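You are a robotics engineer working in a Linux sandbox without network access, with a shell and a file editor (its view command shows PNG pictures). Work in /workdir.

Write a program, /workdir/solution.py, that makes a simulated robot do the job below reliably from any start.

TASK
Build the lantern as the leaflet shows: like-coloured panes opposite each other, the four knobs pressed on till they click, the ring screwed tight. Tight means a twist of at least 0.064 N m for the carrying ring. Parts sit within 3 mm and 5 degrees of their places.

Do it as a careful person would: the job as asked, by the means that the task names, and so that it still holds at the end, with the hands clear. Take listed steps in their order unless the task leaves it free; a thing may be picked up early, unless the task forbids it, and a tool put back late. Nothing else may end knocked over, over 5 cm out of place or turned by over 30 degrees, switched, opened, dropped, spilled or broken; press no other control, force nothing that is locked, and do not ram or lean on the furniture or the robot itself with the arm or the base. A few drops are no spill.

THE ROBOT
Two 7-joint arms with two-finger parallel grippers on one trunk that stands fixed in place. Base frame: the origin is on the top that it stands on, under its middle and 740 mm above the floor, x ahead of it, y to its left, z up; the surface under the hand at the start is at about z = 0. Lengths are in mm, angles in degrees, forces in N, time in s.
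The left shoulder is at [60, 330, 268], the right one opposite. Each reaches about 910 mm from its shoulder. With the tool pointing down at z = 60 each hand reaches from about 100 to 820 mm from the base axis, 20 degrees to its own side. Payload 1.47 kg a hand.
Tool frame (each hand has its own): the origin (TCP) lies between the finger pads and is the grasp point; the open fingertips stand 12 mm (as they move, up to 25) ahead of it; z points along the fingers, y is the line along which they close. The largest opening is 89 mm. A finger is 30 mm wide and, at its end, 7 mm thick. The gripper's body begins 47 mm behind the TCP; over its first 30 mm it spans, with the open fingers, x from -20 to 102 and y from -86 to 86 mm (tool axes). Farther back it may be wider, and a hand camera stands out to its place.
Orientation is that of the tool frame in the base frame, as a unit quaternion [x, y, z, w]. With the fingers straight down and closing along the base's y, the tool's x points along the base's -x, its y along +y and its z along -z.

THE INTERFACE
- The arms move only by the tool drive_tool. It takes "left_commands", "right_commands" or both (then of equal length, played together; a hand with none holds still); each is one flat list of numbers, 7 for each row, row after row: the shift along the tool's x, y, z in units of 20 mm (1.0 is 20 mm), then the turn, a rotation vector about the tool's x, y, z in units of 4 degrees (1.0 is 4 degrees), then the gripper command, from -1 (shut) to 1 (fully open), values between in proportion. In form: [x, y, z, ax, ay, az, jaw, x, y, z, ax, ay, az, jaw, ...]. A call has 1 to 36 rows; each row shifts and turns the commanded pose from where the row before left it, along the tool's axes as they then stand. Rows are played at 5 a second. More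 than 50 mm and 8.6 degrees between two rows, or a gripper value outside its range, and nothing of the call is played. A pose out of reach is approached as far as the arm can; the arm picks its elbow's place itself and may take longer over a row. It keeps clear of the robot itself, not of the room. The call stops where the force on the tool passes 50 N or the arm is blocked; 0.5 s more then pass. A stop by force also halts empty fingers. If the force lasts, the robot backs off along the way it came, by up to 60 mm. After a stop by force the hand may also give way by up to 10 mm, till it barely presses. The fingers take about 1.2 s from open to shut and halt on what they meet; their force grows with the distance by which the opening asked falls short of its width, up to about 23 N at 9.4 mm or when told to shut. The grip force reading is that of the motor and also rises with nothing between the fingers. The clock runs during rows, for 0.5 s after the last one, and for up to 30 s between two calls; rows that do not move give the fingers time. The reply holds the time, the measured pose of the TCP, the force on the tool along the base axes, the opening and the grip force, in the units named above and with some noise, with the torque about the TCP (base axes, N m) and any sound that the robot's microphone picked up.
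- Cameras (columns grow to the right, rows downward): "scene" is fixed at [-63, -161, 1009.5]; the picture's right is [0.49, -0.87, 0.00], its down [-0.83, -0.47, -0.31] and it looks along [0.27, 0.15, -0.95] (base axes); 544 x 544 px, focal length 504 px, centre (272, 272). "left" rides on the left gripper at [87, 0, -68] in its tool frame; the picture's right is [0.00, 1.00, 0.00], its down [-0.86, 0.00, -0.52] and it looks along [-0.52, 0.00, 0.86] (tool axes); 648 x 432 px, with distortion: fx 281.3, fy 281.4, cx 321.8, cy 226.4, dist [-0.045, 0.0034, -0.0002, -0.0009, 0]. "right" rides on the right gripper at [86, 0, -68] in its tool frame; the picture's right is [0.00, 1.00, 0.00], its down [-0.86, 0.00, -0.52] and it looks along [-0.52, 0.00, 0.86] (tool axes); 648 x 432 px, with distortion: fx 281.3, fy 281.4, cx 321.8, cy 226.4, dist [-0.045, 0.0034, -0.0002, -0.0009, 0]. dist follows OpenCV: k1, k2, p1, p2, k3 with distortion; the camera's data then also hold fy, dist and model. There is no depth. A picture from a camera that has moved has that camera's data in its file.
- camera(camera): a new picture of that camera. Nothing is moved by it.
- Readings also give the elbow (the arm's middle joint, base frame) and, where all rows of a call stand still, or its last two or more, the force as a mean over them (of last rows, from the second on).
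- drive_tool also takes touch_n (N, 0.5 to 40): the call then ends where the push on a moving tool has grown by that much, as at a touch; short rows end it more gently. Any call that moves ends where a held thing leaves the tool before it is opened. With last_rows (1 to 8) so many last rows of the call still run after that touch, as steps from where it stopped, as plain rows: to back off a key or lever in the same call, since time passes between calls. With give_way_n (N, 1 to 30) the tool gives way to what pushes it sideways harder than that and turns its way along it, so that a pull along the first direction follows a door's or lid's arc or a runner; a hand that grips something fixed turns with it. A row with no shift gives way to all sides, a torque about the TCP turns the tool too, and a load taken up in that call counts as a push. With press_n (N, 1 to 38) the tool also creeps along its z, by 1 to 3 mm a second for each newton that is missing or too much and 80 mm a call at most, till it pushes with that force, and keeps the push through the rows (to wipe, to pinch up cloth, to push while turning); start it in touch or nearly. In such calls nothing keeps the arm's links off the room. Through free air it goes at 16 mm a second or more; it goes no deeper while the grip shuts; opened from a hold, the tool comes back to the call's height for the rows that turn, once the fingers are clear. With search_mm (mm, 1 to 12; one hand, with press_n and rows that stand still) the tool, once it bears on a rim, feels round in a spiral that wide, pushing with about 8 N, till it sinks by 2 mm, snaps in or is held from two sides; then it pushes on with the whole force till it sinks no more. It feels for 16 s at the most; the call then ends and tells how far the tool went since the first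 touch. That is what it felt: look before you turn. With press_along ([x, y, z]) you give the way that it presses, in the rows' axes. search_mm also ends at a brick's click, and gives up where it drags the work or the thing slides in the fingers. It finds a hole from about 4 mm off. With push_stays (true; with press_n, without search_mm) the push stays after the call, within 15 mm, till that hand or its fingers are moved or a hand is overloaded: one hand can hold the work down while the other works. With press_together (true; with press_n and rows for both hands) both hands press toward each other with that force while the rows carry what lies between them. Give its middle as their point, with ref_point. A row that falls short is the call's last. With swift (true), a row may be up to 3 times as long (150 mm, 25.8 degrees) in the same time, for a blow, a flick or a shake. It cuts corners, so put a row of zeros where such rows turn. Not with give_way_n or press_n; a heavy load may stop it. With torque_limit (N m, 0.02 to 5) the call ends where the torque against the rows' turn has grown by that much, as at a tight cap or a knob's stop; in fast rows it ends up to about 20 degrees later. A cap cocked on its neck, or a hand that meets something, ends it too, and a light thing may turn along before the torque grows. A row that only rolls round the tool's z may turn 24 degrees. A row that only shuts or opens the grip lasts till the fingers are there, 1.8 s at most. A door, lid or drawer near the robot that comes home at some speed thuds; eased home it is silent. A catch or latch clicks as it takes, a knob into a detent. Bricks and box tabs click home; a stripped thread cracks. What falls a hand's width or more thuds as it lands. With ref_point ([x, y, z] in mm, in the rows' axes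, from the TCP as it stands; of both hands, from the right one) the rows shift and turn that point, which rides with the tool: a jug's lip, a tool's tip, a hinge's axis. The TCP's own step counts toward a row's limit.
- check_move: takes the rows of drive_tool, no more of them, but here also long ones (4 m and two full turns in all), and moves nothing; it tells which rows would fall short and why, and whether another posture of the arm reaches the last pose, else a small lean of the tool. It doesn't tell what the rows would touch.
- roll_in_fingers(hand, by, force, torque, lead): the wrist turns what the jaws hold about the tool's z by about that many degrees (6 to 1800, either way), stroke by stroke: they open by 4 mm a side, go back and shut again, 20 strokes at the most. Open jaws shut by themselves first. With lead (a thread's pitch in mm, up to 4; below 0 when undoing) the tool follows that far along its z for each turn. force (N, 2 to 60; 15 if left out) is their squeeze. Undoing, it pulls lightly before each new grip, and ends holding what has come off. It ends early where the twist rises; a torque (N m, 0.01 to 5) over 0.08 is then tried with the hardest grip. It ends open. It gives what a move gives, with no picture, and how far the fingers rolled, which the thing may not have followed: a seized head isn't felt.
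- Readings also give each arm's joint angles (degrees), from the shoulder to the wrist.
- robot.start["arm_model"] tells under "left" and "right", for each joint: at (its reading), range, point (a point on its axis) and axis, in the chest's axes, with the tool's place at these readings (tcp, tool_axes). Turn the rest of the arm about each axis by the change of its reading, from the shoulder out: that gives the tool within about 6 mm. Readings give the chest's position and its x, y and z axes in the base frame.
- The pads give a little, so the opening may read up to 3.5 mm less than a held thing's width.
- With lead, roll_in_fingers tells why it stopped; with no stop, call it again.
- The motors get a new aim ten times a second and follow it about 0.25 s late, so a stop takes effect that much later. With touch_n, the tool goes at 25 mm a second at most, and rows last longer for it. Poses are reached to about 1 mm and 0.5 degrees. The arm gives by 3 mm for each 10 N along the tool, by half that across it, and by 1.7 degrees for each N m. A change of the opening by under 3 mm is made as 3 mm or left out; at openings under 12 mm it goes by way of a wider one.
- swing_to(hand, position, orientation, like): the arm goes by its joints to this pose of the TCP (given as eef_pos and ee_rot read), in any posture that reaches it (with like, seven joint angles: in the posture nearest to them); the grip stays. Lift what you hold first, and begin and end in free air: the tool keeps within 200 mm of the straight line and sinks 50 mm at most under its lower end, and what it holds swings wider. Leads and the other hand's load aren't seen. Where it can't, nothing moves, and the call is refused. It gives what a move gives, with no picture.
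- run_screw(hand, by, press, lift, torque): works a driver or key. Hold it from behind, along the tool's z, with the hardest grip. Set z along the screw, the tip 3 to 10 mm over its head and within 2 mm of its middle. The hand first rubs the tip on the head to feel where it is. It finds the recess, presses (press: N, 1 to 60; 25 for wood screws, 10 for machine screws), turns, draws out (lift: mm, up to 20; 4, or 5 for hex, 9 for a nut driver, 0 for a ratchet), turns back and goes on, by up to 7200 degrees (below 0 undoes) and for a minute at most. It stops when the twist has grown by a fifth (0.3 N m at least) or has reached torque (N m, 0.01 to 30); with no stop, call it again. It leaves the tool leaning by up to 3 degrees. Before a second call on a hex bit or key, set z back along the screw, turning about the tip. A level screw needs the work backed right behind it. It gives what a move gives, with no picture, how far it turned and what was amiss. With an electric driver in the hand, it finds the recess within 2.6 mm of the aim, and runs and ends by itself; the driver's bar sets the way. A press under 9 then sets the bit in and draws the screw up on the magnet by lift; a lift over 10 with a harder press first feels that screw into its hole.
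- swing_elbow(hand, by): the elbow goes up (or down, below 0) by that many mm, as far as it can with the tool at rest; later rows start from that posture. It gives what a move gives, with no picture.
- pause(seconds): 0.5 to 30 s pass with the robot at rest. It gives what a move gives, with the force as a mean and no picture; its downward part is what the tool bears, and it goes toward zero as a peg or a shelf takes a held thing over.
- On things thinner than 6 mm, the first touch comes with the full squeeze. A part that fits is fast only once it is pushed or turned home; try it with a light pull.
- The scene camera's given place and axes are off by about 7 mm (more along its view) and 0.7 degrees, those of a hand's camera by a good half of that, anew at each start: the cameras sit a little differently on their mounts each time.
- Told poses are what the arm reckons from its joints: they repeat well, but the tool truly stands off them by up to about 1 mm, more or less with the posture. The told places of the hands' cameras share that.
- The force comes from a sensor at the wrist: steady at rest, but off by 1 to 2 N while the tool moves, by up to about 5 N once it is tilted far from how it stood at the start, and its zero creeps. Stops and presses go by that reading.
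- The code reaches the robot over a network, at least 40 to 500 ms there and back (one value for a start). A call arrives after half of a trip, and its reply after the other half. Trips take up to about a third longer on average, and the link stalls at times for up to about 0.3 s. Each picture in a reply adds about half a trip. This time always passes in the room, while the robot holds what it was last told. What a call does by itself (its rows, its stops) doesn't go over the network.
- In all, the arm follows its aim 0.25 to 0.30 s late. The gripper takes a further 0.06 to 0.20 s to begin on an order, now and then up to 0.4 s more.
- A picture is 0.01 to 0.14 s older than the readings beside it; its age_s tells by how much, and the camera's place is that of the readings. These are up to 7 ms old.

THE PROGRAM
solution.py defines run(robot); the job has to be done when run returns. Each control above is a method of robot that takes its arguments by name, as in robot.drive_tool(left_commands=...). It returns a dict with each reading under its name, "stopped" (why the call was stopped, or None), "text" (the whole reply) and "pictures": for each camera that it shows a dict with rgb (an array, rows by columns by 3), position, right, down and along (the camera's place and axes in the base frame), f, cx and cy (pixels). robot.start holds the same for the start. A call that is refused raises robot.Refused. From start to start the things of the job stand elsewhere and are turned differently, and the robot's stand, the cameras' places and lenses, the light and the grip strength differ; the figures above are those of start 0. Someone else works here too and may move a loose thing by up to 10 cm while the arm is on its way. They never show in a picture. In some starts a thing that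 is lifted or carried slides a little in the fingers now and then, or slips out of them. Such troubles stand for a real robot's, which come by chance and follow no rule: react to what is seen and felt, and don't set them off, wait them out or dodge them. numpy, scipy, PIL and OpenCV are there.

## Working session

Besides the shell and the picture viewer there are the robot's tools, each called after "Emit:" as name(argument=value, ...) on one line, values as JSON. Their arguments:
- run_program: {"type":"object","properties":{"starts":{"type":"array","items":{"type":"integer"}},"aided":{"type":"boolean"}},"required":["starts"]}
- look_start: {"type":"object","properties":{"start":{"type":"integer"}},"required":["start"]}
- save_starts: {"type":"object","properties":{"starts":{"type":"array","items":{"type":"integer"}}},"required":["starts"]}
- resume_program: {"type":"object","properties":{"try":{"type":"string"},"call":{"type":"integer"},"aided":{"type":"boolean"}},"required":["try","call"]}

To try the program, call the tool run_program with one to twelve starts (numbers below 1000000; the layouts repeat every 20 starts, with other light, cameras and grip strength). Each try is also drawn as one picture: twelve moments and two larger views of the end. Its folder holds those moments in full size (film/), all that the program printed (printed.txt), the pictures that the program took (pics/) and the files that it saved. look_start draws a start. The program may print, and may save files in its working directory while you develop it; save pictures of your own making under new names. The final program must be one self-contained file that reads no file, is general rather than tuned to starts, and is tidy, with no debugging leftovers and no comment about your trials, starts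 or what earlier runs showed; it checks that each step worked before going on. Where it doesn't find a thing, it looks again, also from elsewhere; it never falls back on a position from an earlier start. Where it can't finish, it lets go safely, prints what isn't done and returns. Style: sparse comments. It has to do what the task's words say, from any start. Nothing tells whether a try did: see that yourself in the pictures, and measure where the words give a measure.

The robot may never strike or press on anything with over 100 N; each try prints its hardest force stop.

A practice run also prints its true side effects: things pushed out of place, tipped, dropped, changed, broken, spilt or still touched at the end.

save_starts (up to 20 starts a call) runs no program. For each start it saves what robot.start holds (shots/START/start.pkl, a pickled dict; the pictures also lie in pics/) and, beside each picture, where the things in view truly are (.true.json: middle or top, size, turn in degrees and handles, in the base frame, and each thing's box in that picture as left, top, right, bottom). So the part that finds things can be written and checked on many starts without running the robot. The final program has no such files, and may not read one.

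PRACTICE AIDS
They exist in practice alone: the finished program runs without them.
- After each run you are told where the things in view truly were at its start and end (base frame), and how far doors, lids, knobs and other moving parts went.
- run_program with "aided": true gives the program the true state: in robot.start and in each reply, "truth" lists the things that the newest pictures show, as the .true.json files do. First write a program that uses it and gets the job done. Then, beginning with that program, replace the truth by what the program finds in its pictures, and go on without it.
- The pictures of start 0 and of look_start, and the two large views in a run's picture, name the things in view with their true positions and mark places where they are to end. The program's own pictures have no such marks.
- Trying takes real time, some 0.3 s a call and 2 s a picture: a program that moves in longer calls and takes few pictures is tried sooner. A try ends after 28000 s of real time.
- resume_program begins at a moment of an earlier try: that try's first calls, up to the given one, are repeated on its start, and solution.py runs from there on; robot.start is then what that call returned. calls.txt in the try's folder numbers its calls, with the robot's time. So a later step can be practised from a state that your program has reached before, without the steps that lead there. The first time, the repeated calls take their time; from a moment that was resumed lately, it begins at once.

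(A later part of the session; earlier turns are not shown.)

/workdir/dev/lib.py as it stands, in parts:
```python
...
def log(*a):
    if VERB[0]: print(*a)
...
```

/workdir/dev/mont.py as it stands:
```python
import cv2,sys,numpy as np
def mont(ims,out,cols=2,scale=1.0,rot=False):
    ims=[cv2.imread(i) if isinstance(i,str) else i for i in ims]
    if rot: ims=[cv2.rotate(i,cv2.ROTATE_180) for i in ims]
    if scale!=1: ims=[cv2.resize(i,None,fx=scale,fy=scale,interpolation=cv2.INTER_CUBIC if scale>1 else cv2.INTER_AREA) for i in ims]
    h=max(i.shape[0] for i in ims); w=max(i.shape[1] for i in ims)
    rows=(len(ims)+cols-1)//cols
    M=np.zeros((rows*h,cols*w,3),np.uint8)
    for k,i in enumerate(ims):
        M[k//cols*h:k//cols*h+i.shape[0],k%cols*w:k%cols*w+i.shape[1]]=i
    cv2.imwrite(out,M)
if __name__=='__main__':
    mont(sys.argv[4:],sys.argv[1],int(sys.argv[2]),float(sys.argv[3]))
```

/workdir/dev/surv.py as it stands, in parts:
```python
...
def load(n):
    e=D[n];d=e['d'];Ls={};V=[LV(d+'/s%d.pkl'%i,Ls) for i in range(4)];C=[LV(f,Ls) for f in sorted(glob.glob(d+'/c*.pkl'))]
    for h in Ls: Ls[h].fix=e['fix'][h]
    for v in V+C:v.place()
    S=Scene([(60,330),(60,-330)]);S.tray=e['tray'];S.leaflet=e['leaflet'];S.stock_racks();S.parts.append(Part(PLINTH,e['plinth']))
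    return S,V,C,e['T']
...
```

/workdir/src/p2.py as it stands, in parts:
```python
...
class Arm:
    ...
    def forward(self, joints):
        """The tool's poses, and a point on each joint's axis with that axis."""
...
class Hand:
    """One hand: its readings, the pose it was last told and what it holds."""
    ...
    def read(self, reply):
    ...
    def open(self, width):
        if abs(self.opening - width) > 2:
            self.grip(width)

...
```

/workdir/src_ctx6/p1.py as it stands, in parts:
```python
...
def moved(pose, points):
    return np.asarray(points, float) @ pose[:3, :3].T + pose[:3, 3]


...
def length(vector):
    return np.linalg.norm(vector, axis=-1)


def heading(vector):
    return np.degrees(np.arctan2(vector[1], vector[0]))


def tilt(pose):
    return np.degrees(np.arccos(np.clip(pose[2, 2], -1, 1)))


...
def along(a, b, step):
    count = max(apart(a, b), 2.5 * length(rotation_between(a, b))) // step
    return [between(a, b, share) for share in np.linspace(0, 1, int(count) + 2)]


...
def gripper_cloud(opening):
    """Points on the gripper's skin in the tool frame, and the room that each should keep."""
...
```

View /workdir/pics/m.png

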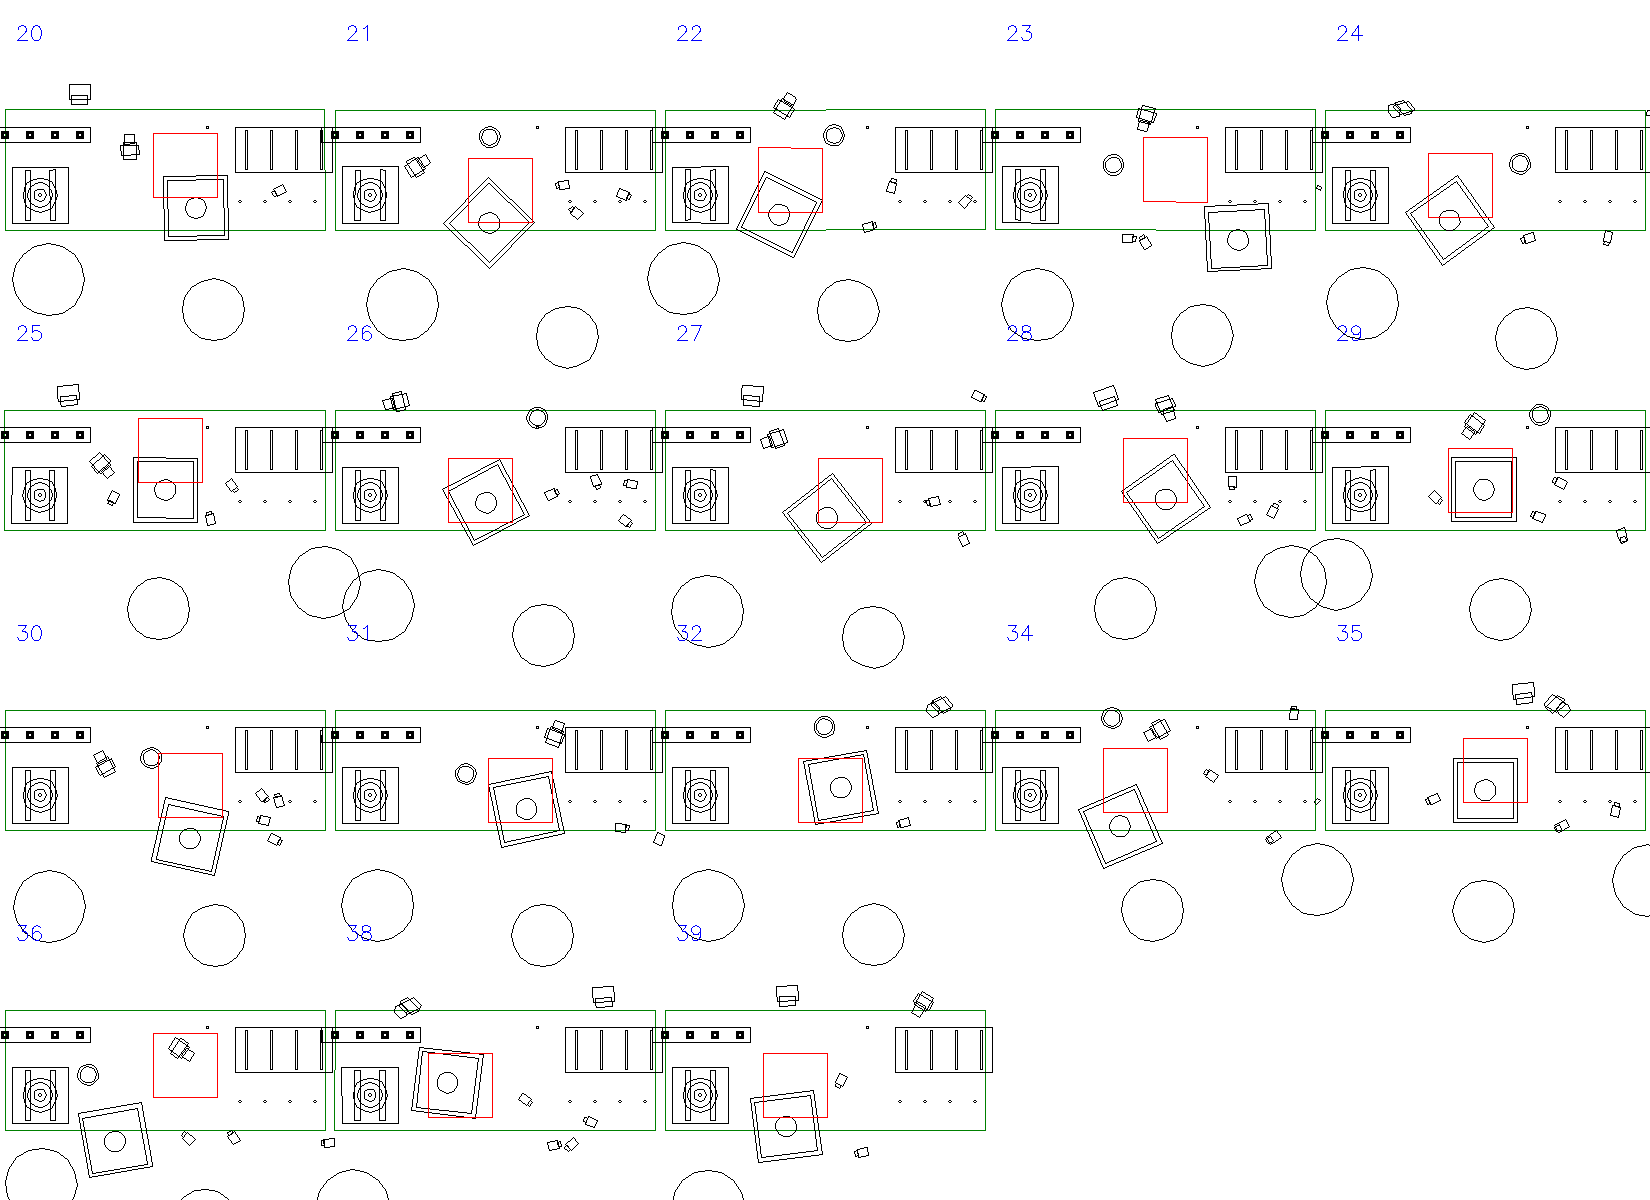

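```bash
cd /workdir; grep -vE 'redness|ident' runs/021_start89/log.txt | awk '/097_over_knob/{f=1} f' | head -60 | cut -c1-250; echo; echo ==== 96; grep -vE 'redness|ident' runs/021_start96/log.txt | grep -B14 "FAILED no hand" | cut -c1-250 | head -70
```

```text
  pic 097_over_knob
  held knob at [305.3   1.2 196.8] tilt 0 dir 157 TRUE d [-0.7  0.2 -2.2] tilt 0 yaw -55.0
  lantern [ 0.5 -0.7  0.9] -0.0 matched 0.86 1
  859.3 r [320.8 -13.2 205.9] e [ 1.1 -0.8 -0.3] F [ 3.1 -4.1  1.8] Tz -0.18 op 15.6 
  860.7 r [319.3 -12.8 186.2] e [-0.4 -0.4  0. ] F [ 3.1 -3.9  1.7] Tz -0.17 op 15.6 {'touch_n': 5}
  862.3 r [319.8 -12.3 176. ] e [ 0.1  0.1 -0.2] F [ 2.9 -3.6  2.3] Tz -0.14 op 15.6 {'touch_n': 5}
  863.8 r [319.7 -11.9 169.5] e [0.  0.5 5.3] F [ 3.  -4.4  3.3] Tz -0.19 op 15.6 {'touch_n': 5} stopped in row 4 (right hand): touch
  probe 0.0 0.0 short by -2.7 [-0.1 -0.3  1.5]
  865.0 r [319.7 -11.9 169.5] e [0. 0. 0.] F [ 3.3 -4.4  2.1] Tz -0.19 op 28.9 
  866.5 r [319.9 -13.3 194. ] e [ 0.2 -1.  -0.5] F [ 3.1 -3.8  2.4] Tz -0.15 op 28.9 
  867.5 r [319.4 -13.7 205.9] e [-0.3 -1.3 -0.3] F [ 2.6 -3.9  2.4] Tz -0.22 op 28.9 
  pic 098_done_knob
  fitted knob at [306.1   0.2 163. ] tilt 0 dir 0 TRUE d [ 0.1 -0.8  0. ] tilt 0 yaw -55.0
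STEP click knob @822
 route right cost 0.7 (314.4 -7.6 191.6 | yaw 137.6 tilt 93.0 dir 137) [  16.   11.    1.  121.   66.  109. -137.]
  868.8 r [314.6  -7.4 207. ] e [ 0.2  0.2 -0.6] F [ 3.4 -4.   2.4] Tz -0.14 op 28.9 
  870.2 r [314.5  -7.4 207.1] e [ 0.1  0.2 -0.5] F [ 3.2 -3.9  1.7] Tz -0.16 op 0.0 
  871.0 r [314.6  -7.4 207.1] e [ 0.2  0.2 -0.5] F [ 3.4 -3.7  1.8] Tz -0.12 op 0.0 
  873.7 r [315.2  -7.4 191.5] e [0.8 0.2 7.9] F [ 2.9 -4.   3.7] Tz -0.18 op 0.0 {'touch_n': 4} stopped in row 10 (right hand): touch
  tip at -0.1
  875.9 r [315.3  -6.1 189.7] e [ 0.1  1.3 -1.8] F [ 2.6 -5.5 25.3] Tz -0.15 op 0.0 {'press_n': 25} heard: snap
  877.5 r [314.2  -8.3 191.1] e [-0.9 -1.8 -8.5] F [ 3.2 -4.1  2. ] Tz -0.19 op 0.0 
  878.7 r [314.4  -7.3 207.6] e [-0.   0.3 -0. ] F [ 3.3 -3.6  1.7] Tz -0.11 op 0.0 
STEP fetch knob @822
 route right cost 5.9 (207.1 149.9 127.6 | yaw -45.0 tilt 160.0 dir -45) [ 81.  14.  -0.  93. -16.  85. 129.]
  883.4 r [314.3  -7.4 302.3] e [-0.1  0.2  0.2] F [ 2.9 -3.6  2.1] Tz -0.16 op 0.0 
  886.9 r [ 313.  -125.7  468.4] e [ 0.1 -0.   0.3] F [ 1.3 -0.6  1.2] Tz 0.07 op 0.0 {'swing': [20.0, -30.0, -0.0, 110.0, 25.0, 97.0, -4.0]}
  890.3 r [207.  149.7 266.2] e [-0.1 -0.2  0.2] F [-0.4  0.8  0.9] Tz -0.02 op 0.0 {'swing': [81.0, 14.0, -0.0, 93.0, -16.0, 85.0, 129.0]}
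  892.4 r [207.  149.5 266.1] e [-0.1 -0.4  0.1] F [-0.4  0.9  0.8] Tz -0.02 op 88.4 
  894.2 r [207.  149.3 127. ] e [-0.1 -0.6 -0.6] F [-0.3  1.1  1.1] Tz -0.03 op 88.4 
  pic 099_view
  loose knob at [220.3 136.8  20. ] tilt 87 dir -133 TRUE d [ 1.3 -0.2  0. ] tilt 87 yaw 123.0
 route right cost 13.2 (221.1 145.7 42.0 | yaw 46.7 tilt 166.0 dir -43) [ 78.  12.  -0.  94. -12.  82.  34.]
  899.6 r [207.4 150.2 266. ] e [ 0.3  0.3 -0. ] F [-0.7  0.5  0.8] Tz 0.01 op 88.4 
  902.2 r [212.4 154.3 280.1] e [0.1 0.3 0.4] F [-0.4  1.   0.7] Tz -0.02 op 88.4 {'swing': [78.0, 12.0, -0.0, 94.0, -12.0, 82.0, 34.0]}
  904.1 r [212.2 154.2 279.9] e [-0.1  0.2  0.2] F [-0.4  0.6  1.1] Tz -0.01 op 27.2 
  906.3 r [212.  153.7  90.1] e [-0.3 -0.3 -0.4] F [-0.4  0.9  1. ] Tz -0.01 op 27.2 
  pic 100_grab_knob
  sight knob (227.7 144.3 19.3 | yaw -43.3 tilt 87.0 dir -133) fill 0.80 con 1.64
  loose knob at [218.8 134.9  20. ] tilt 87 dir -133 TRUE d [-0.2 -2.1 -0. ] tilt 87 yaw 123.0
  907.3 r [211.2 152.   91.6] e [ 0.4 -0.   1.1] F [-0.2  1.2  1.4] Tz -0.03 op 27.2 
  908.3 r [214.7 149.1  73.5] e [ 0.8 -0.  -0.1] F [-0.1  0.7  1. ] Tz -0.02 op 27.2 
  910.8 r [220.1 144.2  42.8] e [0.5 0.5 0.8] F [-0.5  0.8  1.4] Tz 0.0 op 27.2 {'touch_n': 5}
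  912.0 r [219.9 144.2  42.7] e [0.3 0.5 0.7] F [-0.1  0.6  1.8] Tz -0.01 op 16.0 
  912.8 r [219.8 144.2  42.7] e [0.2 0.5 0.7] F [-0.2  0.7  1.6] Tz -0.01 op 16.0 
  914.4 r [216.1 147.3  62.2] e [0.  0.2 0.8] F [-0.3  1.   0.8] Tz -0.02 op 16.0 
  915.5 r [211.  152.2  90.8] e [0.2 0.2 0.3] F [-0.5  1.   1.2] Tz -0.02 op 16.0 
STEP put_down right @822
 route right cost 0.9 (197.0 185.5 43.2 | yaw -0.0 tilt 166.0 dir -90) [77. 24. -0. 75. -3. 95. 77.]
  918.7 r [213.5 152.9 280. ] e [ 1.2 -1.1  0.3] F [-0.3  1.3  0.4] Tz -0.04 op 16.0 
  920.3 r [197.2 185.6 279.7] e [ 0.2  0.1 -0. ] F [-0.2  0.3  0.9] Tz -0.01 op 16.0 {'swing': [77.0, 24.0, -0.0, 75.0, -3.0, 95.0, 77.0]}
  922.6 r [197.5 185.2  88.4] e [ 0.5 -0.3  0.2] F [-0.1  0.6  0.6] Tz -0.01 op 16.0 
  923.6 r [196.8 185.1  64.5] e [-0.2 -0.4 -0.7] F [-0.7  0.7  0.7] Tz 0.02 op 16.0 
  926.5 r [197.1 185.7  42.9] e [0.1 0.2 1.7] F [-0.2  0.5  1.4] Tz -0.01 op 16.0 {'touch_n': 3} stopped in row 10 (right hand): touch
  927.7 r [197.1 185.6  42.8] e [ 0.  -0.1 -0.1] F [-0.2  0.5  1.1] Tz 0.0 op 30.8 
  929.1 r [196.9 185.6  67.9] e [-0.1  0.   0. ] F [-0.4  0.5  0.9] Tz 0.0 op 30.8 
  930.1 r [196.8 185.2  89. ] e [-0.2 -0.3  0.8] F [-0.4  0.5  0.9] Tz -0.01 op 30.8 
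STEP fetch knob @822
 route right cost 0.3 (182.8 180.1 102.4 | yaw -0.0 tilt 172.0 dir -0) [ 80.   8.  -0. 102.  -8.  69.  83.]
  933.5 r [183.4 179.8 102.7] e [ 0.6 -0.3  0.3] F [0.2 0.2 1.4] Tz 0.0 op 30.8 

==== 96
  128.2 l [323.6  36.   41.2] e [ 0.7 -0.5  0.6] F [ 0.1 -0.2 -0.2] Tz 0.0 op 18.9 
  129.2 l [323.6  36.   41.2] e [ 0.7 -0.5  0.6] F [ 0.3 -0.3 -0.2] Tz 0.0 op 18.9 
  131.1 l [323.2  36.4  61.5] e [ 0.3 -0.1  0.9] F [ 0.   0.  -0.7] Tz 0.0 op 18.9 
  132.5 l [324.   36.7  91.7] e [1.1 0.2 1.1] F [ 0.  -0.3 -0.9] Tz 0.01 op 18.9 
STEP put_down left @132
 route left cost 0.6 (350.3 160.3 42.0 | yaw -135.0 tilt 180.0 dir 48) [  30.  -25.   -0.  144.    0.   61. -105.]
  135.0 l [350.5 160.   88.3] e [ 0.2 -0.3  1.3] F [ 0.1 -0.1 -0.4] Tz 0.0 op 18.9 
  136.2 l [350.9 160.3  65.2] e [ 0.6 -0.   1.2] F [-0.2 -0.3 -0.6] Tz 0.01 op 18.9 
  139.0 l [350.9 160.2  41.4] e [ 0.6 -0.1  1.4] F [-0.2 -0.3 -0.4] Tz 0.01 op 18.9 {'touch_n': 3}
  140.4 l [350.7 160.3  41.2] e [ 0.4 -0.   1.2] F [-0.2 -0.2  0. ] Tz 0.01 op 33.2 
  142.0 l [350.7 159.9  66. ] e [ 0.4 -0.4  1. ] F [-0.1 -0.3 -0.4] Tz 0.0 op 33.2 
  143.3 l [350.4 160.2  88.6] e [ 0.1 -0.1  1.6] F [-0.1 -0.1 -0.4] Tz 0.0 op 33.2 
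STEP tidy plinth @143
STEP set_plinth @143
FAILED no hand can get there
STEP set_plinth @143
FAILED no hand can get there
STEP set_plinth @143
FAILED no hand can get there
STEP set_plinth @143
FAILED no hand can get there
```

```bash
cd /workdir; grep -vE 'redness|ident' runs/021_start89/log.txt | awk '/933.5 r/{f=1} f' | head -40 | cut -c1-330; echo; echo ==== 96; grep -vE 'redness|ident' runs/021_start96/log.txt | awk '/STEP set_plinth @143/{n++} n>=5' | head -30 | cut -c1-250; grep SITE runs/021_start96/log.txt
```

```text
  933.5 r [183.4 179.8 102.7] e [ 0.6 -0.3  0.3] F [0.2 0.2 1.4] Tz 0.0 op 30.8 
  935.3 r [183.3 179.9 102.6] e [ 0.5 -0.2  0.2] F [0.3 0.3 1.4] Tz 0.0 op 88.8 
  pic 101_view
 route right cost 1.0 (190.2 172.8 102.4 | yaw 90.0 tilt 172.0 dir 90) [ 75.   2.  -0. 110.   2.  60. -16.]
  937.0 r [182.4 178.9 263.3] e [-0.4 -1.2 -0.2] F [0.4 0.7 1. ] Tz -0.02 op 88.8 
  939.8 r [ 467.7 -193.7  534. ] e [0.1 1.2 0. ] F [0.3 1.5 1.1] Tz -0.09 op 88.8 {'swing': [20.0, -30.0, -0.0, 110.0, -3.0, 64.0, 33.0]}
  942.5 r [190.  172.4 262.8] e [-0.2 -0.4 -0.7] F [0.8 0.  1.7] Tz 0.02 op 88.8 {'swing': [75.0, 2.0, -0.0, 110.0, 2.0, 60.0, -16.0]}
  944.5 r [189.9 173.  101.7] e [-0.3  0.2 -0.7] F [ 0.6 -0.1  1.5] Tz 0.02 op 88.8 
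  pic 102_view
  loose knob at [191.2 179.6  20. ] tilt 87 dir 179 TRUE d [ 0.2 -0.4  0. ] tilt 87 yaw 77.0
STEP fetch knob @822
 route right cost 1.1 (184.2 179.8 39.2 | yaw 178.7 tilt 180.0 dir -1) [  76.    9.   -0.   98.    0.   73. -102.]
  948.3 r [191.2 172.5 264.5] e [ 1.  -0.3  1. ] F [0.2 0.  1.6] Tz 0.0 op 88.8 
  950.8 r [ 457.2 -183.2  524. ] e [ 0.6  1.3 -0.8] F [0.1 1.7 1.1] Tz -0.09 op 88.8 {'swing': [20.0, -30.0, -0.0, 110.0, 1.0, 67.0, -59.0]}
  953.7 r [184.8 178.9 276.9] e [ 0.6 -0.9  0. ] F [0.6 0.7 1. ] Tz -0.01 op 88.8 {'swing': [76.0, 9.0, -0.0, 98.0, 0.0, 73.0, -102.0]}
   check right hand would fall short: row 1, 2, 3 (row 1: the arm would meet the other arm; short by 64.0 mm and 0.0 degrees; another posture of the arm reaches the last pose)
 route right cost 6.1 (184.2 179.8 39.2 | yaw 178.7 tilt 180.0 dir -1) [  76.    9.   -0.   98.    0.   73. -102.]
  955.4 r [183.9 179.9 277. ] e [-0.3  0.1  0.1] F [0.7 0.6 1.4] Tz -0.01 op 88.8 {'swing': [76.0, 9.0, -0.0, 98.0, 0.0, 73.0, -102.0]}
   check right hand would fall short: row 1, 2, 3 (row 1: the arm would meet the other arm; short by 67.0 mm and 0.0 degrees; another posture of the arm reaches the last pose)
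FAILED no hand can get there
STEP fetch knob @822
 route right cost 10.2 (184.2 179.8 39.2 | yaw 178.7 tilt 180.0 dir -1) [  76.    9.   -0.   98.    0.   73. -102.]
  956.6 r [184.  179.9 276.9] e [-0.2  0.1  0. ] F [0.8 0.7 1.2] Tz -0.01 op 88.8 {'swing': [76.0, 9.0, -0.0, 98.0, 0.0, 73.0, -102.0]}
   check right hand would fall short: row 1, 2, 3 (row 1: the arm would meet the other arm; short by 67.0 mm and 0.0 degrees; another posture of the arm reaches the last pose)
 route right cost 15.2 (184.2 179.8 39.2 | yaw 178.7 tilt 180.0 dir -1) [  76.    9.   -0.   98.    0.   73. -102.]
  957.4 r [184.  179.9 276.9] e [-0.2  0.1  0. ] F [0.7 0.5 1.3] Tz 0.0 op 88.8 {'swing': [76.0, 9.0, -0.0, 98.0, 0.0, 73.0, -102.0]}
   check right hand would fall short: row 1, 2, 3 (row 1: the arm would meet the other arm; short by 67.0 mm and 0.0 degrees; another posture of the arm reaches the last pose)
FAILED no hand can get there
STEP fetch knob @822
 route right cost 20.2 (184.2 179.8 39.2 | yaw 178.7 tilt 180.0 dir -1) [  76.    9.   -0.   98.    0.   73. -102.]
  958.8 r [184.  179.9 276.9] e [-0.2  0.1  0. ] F [0.8 0.5 1.3] Tz -0.01 op 88.8 {'swing': [76.0, 9.0, -0.0, 98.0, 0.0, 73.0, -102.0]}
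   check right hand would fall short: row 1, 2, 3 (row 1: the arm would meet the other arm; short by 67.0 mm and 0.0 degrees; another posture of the arm reaches the last pose)
 route right cost 25.2 (184.2 179.8 39.2 | yaw 178.7 tilt 180.0 dir -1) [  76.    9.   -0.   98.    0.   73. -102.]
  959.6 r [184.  179.9 276.9] e [-0.2  0.1  0. ] F [0.8 0.5 1.3] Tz -0.01 op 88.8 {'swing': [76.0, 9.0, -0.0, 98.0, 0.0, 73.0, -102.0]}
   check right hand would fall short: row 1, 2, 3 (row 1: the arm would meet the other arm; short by 67.0 mm and 0.0 degrees; another posture of the arm reaches the last pose)
FAILED no hand can get there
STEP fetch knob @822
 route right cost 30.2 (184.2 179.8 39.2 | yaw 178.7 tilt 180.0 dir -1) [  76.    9.   -0.   98.    0.   73. -102.]
  961.1 r [184.  179.9 276.9] e [-0.2  0.1  0. ] F [0.8 0.4 1.2] Tz -0.01 op 88.8 {'swing': [76.0, 9.0, -0.0, 98.0, 0.0, 73.0, -102.0]}
   check right hand would fall short: row 1, 2, 3 (row 1: the arm would meet the other arm; short by 67.0 mm and 0.0 degrees; another posture of the arm reaches the last pose)

==== 96
STEP set_plinth @143
 route left cost 5.3 (147.3 185.4 71.9 | yaw -63.1 tilt 172.2 dir 2) [ 115.  -38.  -26.  151.  154.  -67. -137.]
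  146.2 l [351.3 159.6 210.3] e [ 1.  -0.7  1.2] F [ 0.3  0.  -0.4] Tz 0.01 op 33.2 
  150.7 l [147.4 185.2 206.9] e [ 0.1 -0.2  0. ] F [ 0.3 -0.3 -0.1] Tz 0.01 op 33.2 {'swing': [115.0, -38.0, -26.0, 151.0, 154.0, -67.0, -137.0]}
  152.6 l [147.4 185.2 206.8] e [ 0.1 -0.2 -0.1] F [ 0.3 -0.2 -0.2] Tz 0.01 op 54.2 
  154.2 l [147.5 185.6 121.5] e [ 0.2  0.2 -0.4] F [0.3 0.  0.2] Tz 0.0 op 54.2 
  pic 023_grab_plinth
  sight plinth (155.8 186.5 9.7 | yaw 12.2 tilt 7.8 dir -178) matched 0.82
  loose plinth at [152.9 186.4  31. ] tilt 8 dir -178 TRUE d [-0.1  0.4  0. ] tilt 7 yaw 102.0
  155.5 l [147.5 185.5 122.7] e [ 0.1 -0.7  0.8] F [ 0.2  0.  -0.2] Tz 0.0 op 54.2 
  156.9 l [146.8 186.  104.9] e [-0.6 -0.2  0.5] F [-0.3 -0.1 -0.2] Tz 0.01 op 54.2 
  159.5 l [147.1 186.   72.1] e [-0.3 -0.2  0.2] F [-0.3  0.1 -0.1] Tz 0.0 op 54.2 {'touch_n': 5}
  161.7 l [147.4 186.3  72.3] e [0.  0.1 0.4] F [-0.6  0.3  0.4] Tz -0.12 op 40.2 
  162.8 l [147.3 186.3  72.3] e [-0.1  0.1  0.4] F [-0.3  0.2  0. ] Tz -0.07 op 40.2 
  165.1 l [147.6 186.3  76.3] e [ 0.2  0.1 -3.6] F [ -0.1   0.  -13. ] Tz 0.0 op 40.2 
  167.1 l [147.8 186.1  96.4] e [ 0.4 -0.1  0.4] F [  0.2  -0.3 -13.2] Tz 0.0 op 40.2 
  172.3 l [309.6  49.   86.3] e [ 0.2 -1.1 -0.3] F [  0.6  -0.3 -12.5] Tz 0.0 op 40.2 
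  174.5 l [309.1  49.6  74.8] e [-0.3 -0.5 16.2] F [  0.1   0.  -12.3] Tz -0.01 op 40.2 {'touch_n': 9} stopped in row 7 (left hand): touch
  175.9 l [309.6  49.3  75.1] e [ 0.5 -0.3  0.3] F [ 0.3  0.1 -0.2] Tz -0.01 op 56.3 
  177.5 l [309.2  49.9  99.3] e [ 0.1  0.3 -0.5] F [-0.1 -0.1 -0.1] Tz 0.0 op 56.3 
  178.9 l [309.9  50.  129.6] e [ 0.8  0.4 -0.2] F [-0.2  0.1  0.1] Tz 0.0 op 56.3 
  pic 024_plinth_down
  sight plinth (309.1 49.3 11.6 | yaw 2.3 tilt 0.0 dir -20) matched 0.87
STEP tidy burner @179
STEP fetch burner @179
 route left cost 2.7 (289.7 243.7 109.5 | yaw 180.0 tilt 172.0 dir 180) [  35.  -39.  -15.  154.   -7.   72. -153.]
  182.3 l [309.5  49.5 245.9] e [ 0.4 -0.1  1.1] F [ 0.4 -0.1  0.2] Tz 0.0 op 56.3 
  186.4 l [290.1 243.7 193.6] e [ 0.4 -0.  -0.4] F [ 0.1  0.4 -0.1] Tz 0.01 op 56.3 {'swing': [35.0, -39.0, -15.0, 154.0, -7.0, 72.0, -153.0]}
  188.2 l [289.9 243.4 193.7] e [ 0.2 -0.3 -0.3] F [ 0.  -0.4  0. ] Tz 0.0 op 88.9 
  189.8 l [289.3 244.3 109.2] e [-0.4  0.6 -0.3] F [ 0.   0.2 -0.2] Tz 0.0 op 88.9 
SITE (309.4 50.1 12.0 | yaw 2.1 tilt 0.0 dir -100) plinth (155.8 185.7 9.9 | yaw 12.2 tilt 7.8 dir -178)
```

```bash
cd /workdir; cat > dev/t43.py <<'E'
exec(open('/workdir/dev/lib.py').read())
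import re,glob
class RB:
    start=pickle.load(open('/workdir/shots/5/start.pkl','rb'))
H={h:Hand(RB,h) for h in('left','right')}
rows=[]
for f in sorted(glob.glob('/workdir/runs/02[1-9]_*/log.txt')+glob.glob('/workdir/runs/018_*/log.txt')):
    L=open(f).read().split('\n')
    for i,l in enumerate(L):
        m=re.match(r' route (\w+) cost \S+ \((\S+) (\S+) (\S+) \|.*\[(.*)\]',l)
        if not m: continue
        h=H[m[1]];g=np.array([float(m[k]) for k in (2,3,4)]);j=np.array(m[5].split(),float)
        top=h.arm.forward(j)[0][0];goal=top.copy();goal[:3,3]=g
        nxt=[];k=i+1
        while k<len(L) and not L[k].startswith((' route','STEP')): nxt.append(L[k]);k+=1
        bad=[x for x in nxt if 'check' in x and 'meet' in x or 'refused' in x or 'blocked' in x]
        b=h.base*(1,-1,1);P=np.vstack([moved(p,gripper_cloud(30)[0]) for p in along(top,goal,15)])
        d=length(P[:,:2]-b[:2]);w=np.argmin(d+1e-3*abs(P[:,2]-268))
        rows.append((d.min(),m[1][0],f.split('/')[-2],g,P[w]-b,heading(top[:3,0]),tilt(top),bad[0][:150] if bad else ''))
rows.sort(key=lambda r:r[0]);seen=set()
for r in rows:
    key=(r[2],tuple(r[3].round(-1)),round(r[5],-1))
    if (r[0]<165 or r[-1]) and key not in seen: seen.add(key);print('%.0f'%r[0],r[1],r[2],r[3].round(),r[4].round(),'yaw %.0f tilt %.0f'%r[5:7],r[7])
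E
python3 dev/t43.py | cut -c1-260
```

```text
94 l 021_start88 [ 185. -237.   42.] [  65.   67. -187.] yaw 114 tilt 166    refused [  75.   -2.    4.  114.   -4.   54. -165.] it found no way there; nothing moved
95 l 021_start96 [ 170. -241.   30.] [  78.   55. -144.] yaw 7 tilt 167 
96 l 021_start96 [ 105. -197.   30.] [  41.   87. -143.] yaw 45 tilt 166    check left hand would fall short: row 2, 3 (row 2: the arm would meet the other arm; short by 99.0 mm and 0.0 degrees; another posture of the arm r
96 l 021_start88 [ 207. -288.   42.] [  49.   83. -170.] yaw 153 tilt 166 
96 l 021_start96 [ 105. -197.   32.] [  42.   87. -142.] yaw 45 tilt 166    check left hand would fall short: row 2, 3 (row 2: the arm would meet the other arm; short by 98.0 mm and 0.0 degrees; another posture of the arm r
97 l 021_start88 [ 182. -230.   42.] [  62.   75. -187.] yaw 113 tilt 166    refused [  78.   -3.    2.  116.   -4.   53. -165.] it found no way there; nothing moved
99 l 021_start96 [ 104. -202.   29.] [  35.   93. -145.] yaw 66 tilt 166    refused [ 82.  -0.  -0. 113.   9.  56. 144.] it found no way there; nothing moved
103 r 021_start96 [204. 203.  42.] [  76.  -70. -148.] yaw 135 tilt 166 
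103 l 021_start96 [ 110. -192.   30.] [  44.   93. -143.] yaw 43 tilt 166    refused [ 79.   1.  -0. 109.  13.  62. 117.] it found no way there; nothing moved
105 l 021_start88 [ 184. -241.   41.] [  71.   77. -175.] yaw 90 tilt 166 
105 l 021_start96 [ 106. -198.   30.] [  48.   93. -143.] yaw 65 tilt 166    refused [ 82.  -1.  -0. 113.   9.  56. 143.] it found no way there; nothing moved
111 r 021_start83 [261. 223.  43.] [  93.  -61. -138.] yaw 159 tilt 168 
112 r 021_start96 [250. 200.  45.] [ 81. -76. 138.] yaw -179 tilt 152    check right hand would fall short: row 1, 2, 3 (row 1: the arm would meet the other arm; short by 82.0 mm and 0.0 degrees; no clear posture reaches
115 r 021_start90 [280. 346.  87.] [115.  -4. -81.] yaw -180 tilt 180 
115 r 021_start89 [197. 186.  43.] [ 76. -86. 121.] yaw 0 tilt 166 
116 l 018_start68 [ 230. -265.  162.] [110.  35.  91.] yaw -134 tilt 149 
116 l 021_start96 [ 232. -304.   90.] [ 116.    6. -128.] yaw 136 tilt 173 
116 r 021_start83 [282. 346.  87.] [116.  -6. -82.] yaw 180 tilt 179 
118 r 021_start89 [207. 150. 128.] [ 74. -92. 186.] yaw -45 tilt 160 
119 l 018_start67 [ 185. -185.   90.] [ 74.  93. 148.] yaw -1 tilt 172 
119 l 021_start96 [ 223. -304.   29.] [118.  15. 104.] yaw 54 tilt 166 
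120 r 021_start85 [222. 242.  87.] [104. -60. -61.] yaw 2 tilt 180 
121 l 018_start67 [ 193. -192.   90.] [102.  65. -68.] yaw 90 tilt 172    check left hand would fall short: row 1, 2, 3 (row 1: the arm would meet the other arm; short by 57.0 mm and 0.0 degrees; another posture of the ar
121 l 018_start67 [ 193. -177.   90.] [107.  56.  67.] yaw -91 tilt 172 
122 l 018_start67 [ 187. -187.   27.] [  23.  120. -141.] yaw -179 tilt 179    check left hand would fall short: row 1, 2, 3 (row 1: the arm would meet the other arm; short by 76.0 mm and 0.0 degrees; another posture of the ar
122 r 021_start96 [239. 338.  87.] [122.  -0. -61.] yaw 2 tilt 180 
122 r 021_start89 [183. 180. 102.] [ 74. -97. 150.] yaw -0 tilt 172 
124 r 021_start89 [190. 173. 102.] [108. -61.  68.] yaw 90 tilt 172 
126 r 021_start96 [218. 200. 102.] [  61. -110.  -99.] yaw 180 tilt 172    check right hand would fall short: row 2, 3 (row 2: the arm would meet the other arm; short by 70.0 mm and 0.0 degrees; another posture of the arm 
127 l 018_start68 [ 248. -209.   39.] [82. 97. 58.] yaw -179 tilt 180 
127 l 021_start88 [ 249. -209.   39.] [82. 97. 58.] yaw -179 tilt 180 
127 l 021_start85 [ 262. -350.  102.] [127.  10. 105.] yaw -45 tilt 172 
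127 r 021_start87 [293. 338.  87.] [127.  -8. -81.] yaw 178 tilt 180 
127 r 021_start96 [166. 184. 171.] [ 89. -92. -16.] yaw -179 tilt 160 
128 r 021_start89 [184. 180.  39.] [  20. -127. -129.] yaw 178 tilt 180    check right hand would fall short: row 1, 2, 3 (row 1: the arm would meet the other arm; short by 64.0 mm and 0.0 degrees; another posture of the a
128 r 021_start83 [246. 225. 102.] [106. -73. 106.] yaw -44 tilt 172 
128 l 021_start90 [ 186. -132.   29.] [ 67. 110.  67.] yaw -119 tilt 180    check left hand would fall short: row 6, 7 (row 6: the arm would meet the other arm; short by 26.0 mm and 0.0 degrees; another posture of the arm r
129 l 021_start88 [ 212. -210.  162.] [92. 90. -7.] yaw -135 tilt 149 
131 l 018_start67 [ 187. -187.   27.] [  71.  110. -121.] yaw 1 tilt 179 
135 r 021_start96 [217. 199.  39.] [100. -91.  92.] yaw -7 tilt 180 
135 r 021_start83 [201. 143.  90.] [  87. -104. -112.] yaw 135 tilt 172 
136 r 021_start96 [282. 244.  52.] [134. -23.  60.] yaw 134 tilt 179 
136 r 021_start96 [256. 196. 102.] [110. -79.  66.] yaw 135 tilt 172 
137 r 021_start96 [255. 195. 102.] [109. -83.  58.] yaw 135 tilt 172 
137 r 021_start96 [256. 194. 102.] [109. -83.  58.] yaw 135 tilt 172 
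137 r 021_start96 [210. 193. 102.] [131. -40.  -1.] yaw 90 tilt 172 
138 l 021_start85 [ 256. -351.   39.] [136. -27. -81.] yaw -13 tilt 180 
141 r 021_start89 [221. 146.  42.] [  96. -102.  204.] yaw 46 tilt 166 
144 r 021_start81 [227. 157. 145.] [ 103. -100.  -56.] yaw 135 tilt 172 
145 r 018_start62 [189. 136. 146.] [106. -99.  -5.] yaw 90 tilt 172 
145 l 021_start88 [ 263. -209.  102.] [ 106.   99. -100.] yaw -179 tilt 172 
145 l 021_start85 [ 272. -350.  102.] [139. -44. -39.] yaw -135 tilt 173 
146 r 021_start83 [246. 215. 102.] [121. -81.  62.] yaw 46 tilt 172 
147 r 018_start68 [223. 196.  87.] [ 105. -104.   10.] yaw 1 tilt 179 
149 r 021_start88 [223. 195.  87.] [ 102. -108.   82.] yaw 2 tilt 180 
151 r 018_start67 [280. 196.  40.] [ 131.  -75. -128.] yaw 158 tilt 179 
151 r 018_start67 [270. 200.  42.] [ 106. -108. -125.] yaw 180 tilt 179 
153 l 021_start85 [ 244. -146.   39.] [118.  98.  68.] yaw -139 tilt 179 
153 r 021_start81 [267. 265.  79.] [148. -41.  46.] yaw 99 tilt 180 
153 r 021_start83 [255. 225.  40.] [140. -63.  45.] yaw 45 tilt 180 
154 r 021_start89 [275. 195. 101.] [131. -81.  60.] yaw 135 tilt 172 
156 l 021_start88 [236. -46. 168.] [ 140.   68. -107.] yaw 89 tilt 92 
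159 r 021_start83 [189. 147.  27.] [  25. -157. -141.] yaw 177 tilt 180 
159 l 021_start88 [237. -40. 191.] [141.  74. -86.] yaw 83 tilt 91 
160 l 021_start90 [ 186. -128.   92.] [ 95. 128. -66.] yaw 45 tilt 172 
160 r 021_start90 [245. 186. 102.] [ 113. -114.  -55.] yaw -45 tilt 172 
160 r 018_start62 [188. 137. 146.] [  81. -139.   78.] yaw -0 tilt 172 
161 r 021_start96 [250. 200.  45.] [ 114. -113.   74.] yaw -134 tilt 152 
161 l 021_start88 [ 326. -315.   97.] [161.   4. -71.] yaw -178 tilt 180 
163 r 018_start67 [278. 200. 102.] [ 119. -110.   68.] yaw -179 tilt 173 
163 r 021_start83 [190. 143.  90.] [  87. -138. -140.] yaw 45 tilt 173 
163 r 018_start67 [278. 199. 102.] [ 121. -109.  -99.] yaw 180 tilt 172 
164 r 018_start64 [234. 164. 145.] [  78. -144.  -56.] yaw 179 tilt 172 
164 l 021_start88 [ 215. -115.  102.] [ 95. 134.  57.] yaw -136 tilt 172 
165 r 018_start64 [233. 162. 145.] [149. -71. -12.] yaw 91 tilt 172 
165 l 021_start83 [169. -76.  70.] [  64.  152. -103.] yaw -97 tilt 173 
170 l 018_start67 [251. -31. 172.] [147.  84. -90.] yaw 89 tilt 95    refused [ 78.  53.  -3.  53. -35. 154. 144.] it found no way there; nothing moved
185 l 021_start90 [257. -16. 172.] [156.  99.  29.] yaw 94 tilt 92    refused [ 77.  51.  -3.  58. -35. 154. 145.] it found no way there; nothing moved
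189 l 021_start88 [318. -44. 170.] [ 167.   87. -107.] yaw 59 tilt 91    refused [ 78.  54.  -3.  56. -54. 145. 128.] it found no way there; nothing moved
198 r 018_start68 [311.  -2. 169.] [ 110. -165. -111.] yaw -116 tilt 90    refused [ 82.  30.  -2.  94. -55. 129. 137.] it found no way there; nothing moved
208 r 018_start68 [316.  -0. 169.] [ 159. -134.  -85.] yaw -136 tilt 90    refused [ 77.  41.  -2.  77. -50. 139. 137.] it found no way there; nothing moved
241 r 018_start68 [321.   1. 169.] [ 212. -113.   27.] yaw -91 tilt 90    refused [ 72.  52.  -2.  58. -46. 151. 136.] it found no way there; nothing moved
301 r 018_start68 [326.   0. 169.] [ 254. -162.  -68.] yaw 162 tilt 90    refused [ 70.  68. -18.  33. -42. 162. 123.] it found no way there; nothing moved
319 l 018_start65 [320. -16. 211.] [242. 209.  -4.] yaw -89 tilt 180    refused [ 53.  -9.  -0. 110.  -0.  79. -36.] it found no way there; nothing moved
323 l 018_start69 [258.  42. 211.] [183. 266.  -4.] yaw -87 tilt 180    refused [ 55. -25.  -0. 124.  -0.  81. -32.] it found no way there; nothing moved
331 l 018_start65 [320. -16. 211.] [155. 292.  -4.] yaw -179 tilt 180    refused [  53.   -9.    0.  110.   -0.   79. -126.] it found no way there; nothing moved
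345 l 018_start65 [320. -16. 211.] [231. 256.  26.] yaw 91 tilt 180    refused [ 53.  -9.   0. 110.  -0.  79. 144.] it found no way there; nothing moved
348 l 018_start65 [320. -16. 211.] [203. 283.  26.] yaw 1 tilt 180    refused [ 53.  -9.   0. 110.  -0.  79.  54.] it found no way there; nothing moved
355 r 021_start90 [362.  84. 170.] [ 279. -219.   52.] yaw 169 tilt 93    refused [  27.   47.    4.   67.   62.  128. -124.] it found no way there; nothing moved
357 l 018_start69 [258.  42. 211.] [171. 314.  26.] yaw 93 tilt 180    refused [ 55. -25.   0. 124.  -0.  81. 148.] it found no way there; nothing moved
359 l 018_start69 [258.  42. 211.] [ 94. 347.  -4.] yaw -177 tilt 180    refused [  55.  -25.    0.  124.   -0.   81. -122.] it found no way there; nothing moved
362 l 018_start69 [258.  42. 211.] [192. 307.   4.] yaw 3 tilt 180    refused [ 55. -25.   0. 124.   0.  81.  58.] it found no way there; nothing moved
367 r 018_start67 [358.  65. 170.] [ 281. -237.  -83.] yaw -178 tilt 91    refused [  25.   44.    3.   73.   62.  128. -127.] it found no way there; nothing moved
373 r 021_start83 [289.  -6. 172.] [ 207. -310.   45.] yaw 95 tilt 95    refused [  1.   7.  15. 156. -77. -79.  16.] it found no way there; nothing moved
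383 r 021_start83 [392.  90. 172.] [ 321. -208.  -82.] yaw 154 tilt 95    refused [  23.   40.    3.   78.   66.  116. -125.] it found no way there; nothing moved
387 l 021_start96 [247.  94. 170.] [100. 374.  46.] yaw -91 tilt 90    refused [129.   4. -22. 167.  94. -89. -10.] it found no way there; nothing moved
389 l 021_start88 [339. -16. 170.] [268. 281.  55.] yaw 179 tilt 91   809.2 l [338.  -16.1 211.4] e [-0.7  0.1  7.5] F [-1.2 -0.6  1. ] Tz 0.04 op 15.5  the left wrist leant on something, up to 16 N head pan, tilt: [-6
409 l 021_start88 [234.  77. 170.] [150. 380.  46.] yaw -88 tilt 93    refused [-12.  -2.  13. 172. -88. -87.  10.] it found no way there; nothing moved
443 l 021_start85 [357.  46. 173.] [281. 343.  44.] yaw 110 tilt 82   957.6 l [356.6  46.1 179.5] e [-0.4  0.5  2.6] F [0.5 0.2 0.1] Tz -0.03 op 15.6 {'touch_n': 5} the left forearm leant on something, up to 55 N harde
456 l 021_start85 [370.  43. 173.] [ 278.  361. -107.] yaw 65 tilt 82    refused [   4.   10.    2.  128.   78.  111. -139.] it found no way there; nothing moved
496 l 021_start96 [239. 203.  42.] [164. 468.  84.] yaw 158 tilt 179    check left hand would fall short: row 3 (row 3: the arm would meet the robot's body; short by 10.0 mm and 0.0 degrees; another posture of the arm r
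529 l 018_start65 [223. 241.  87.] [ 156.  506. -109.] yaw -179 tilt 179    refused [ -34.  -40.   35.  139. -158.  -77.  -10.] it found no way there; nothing moved
```

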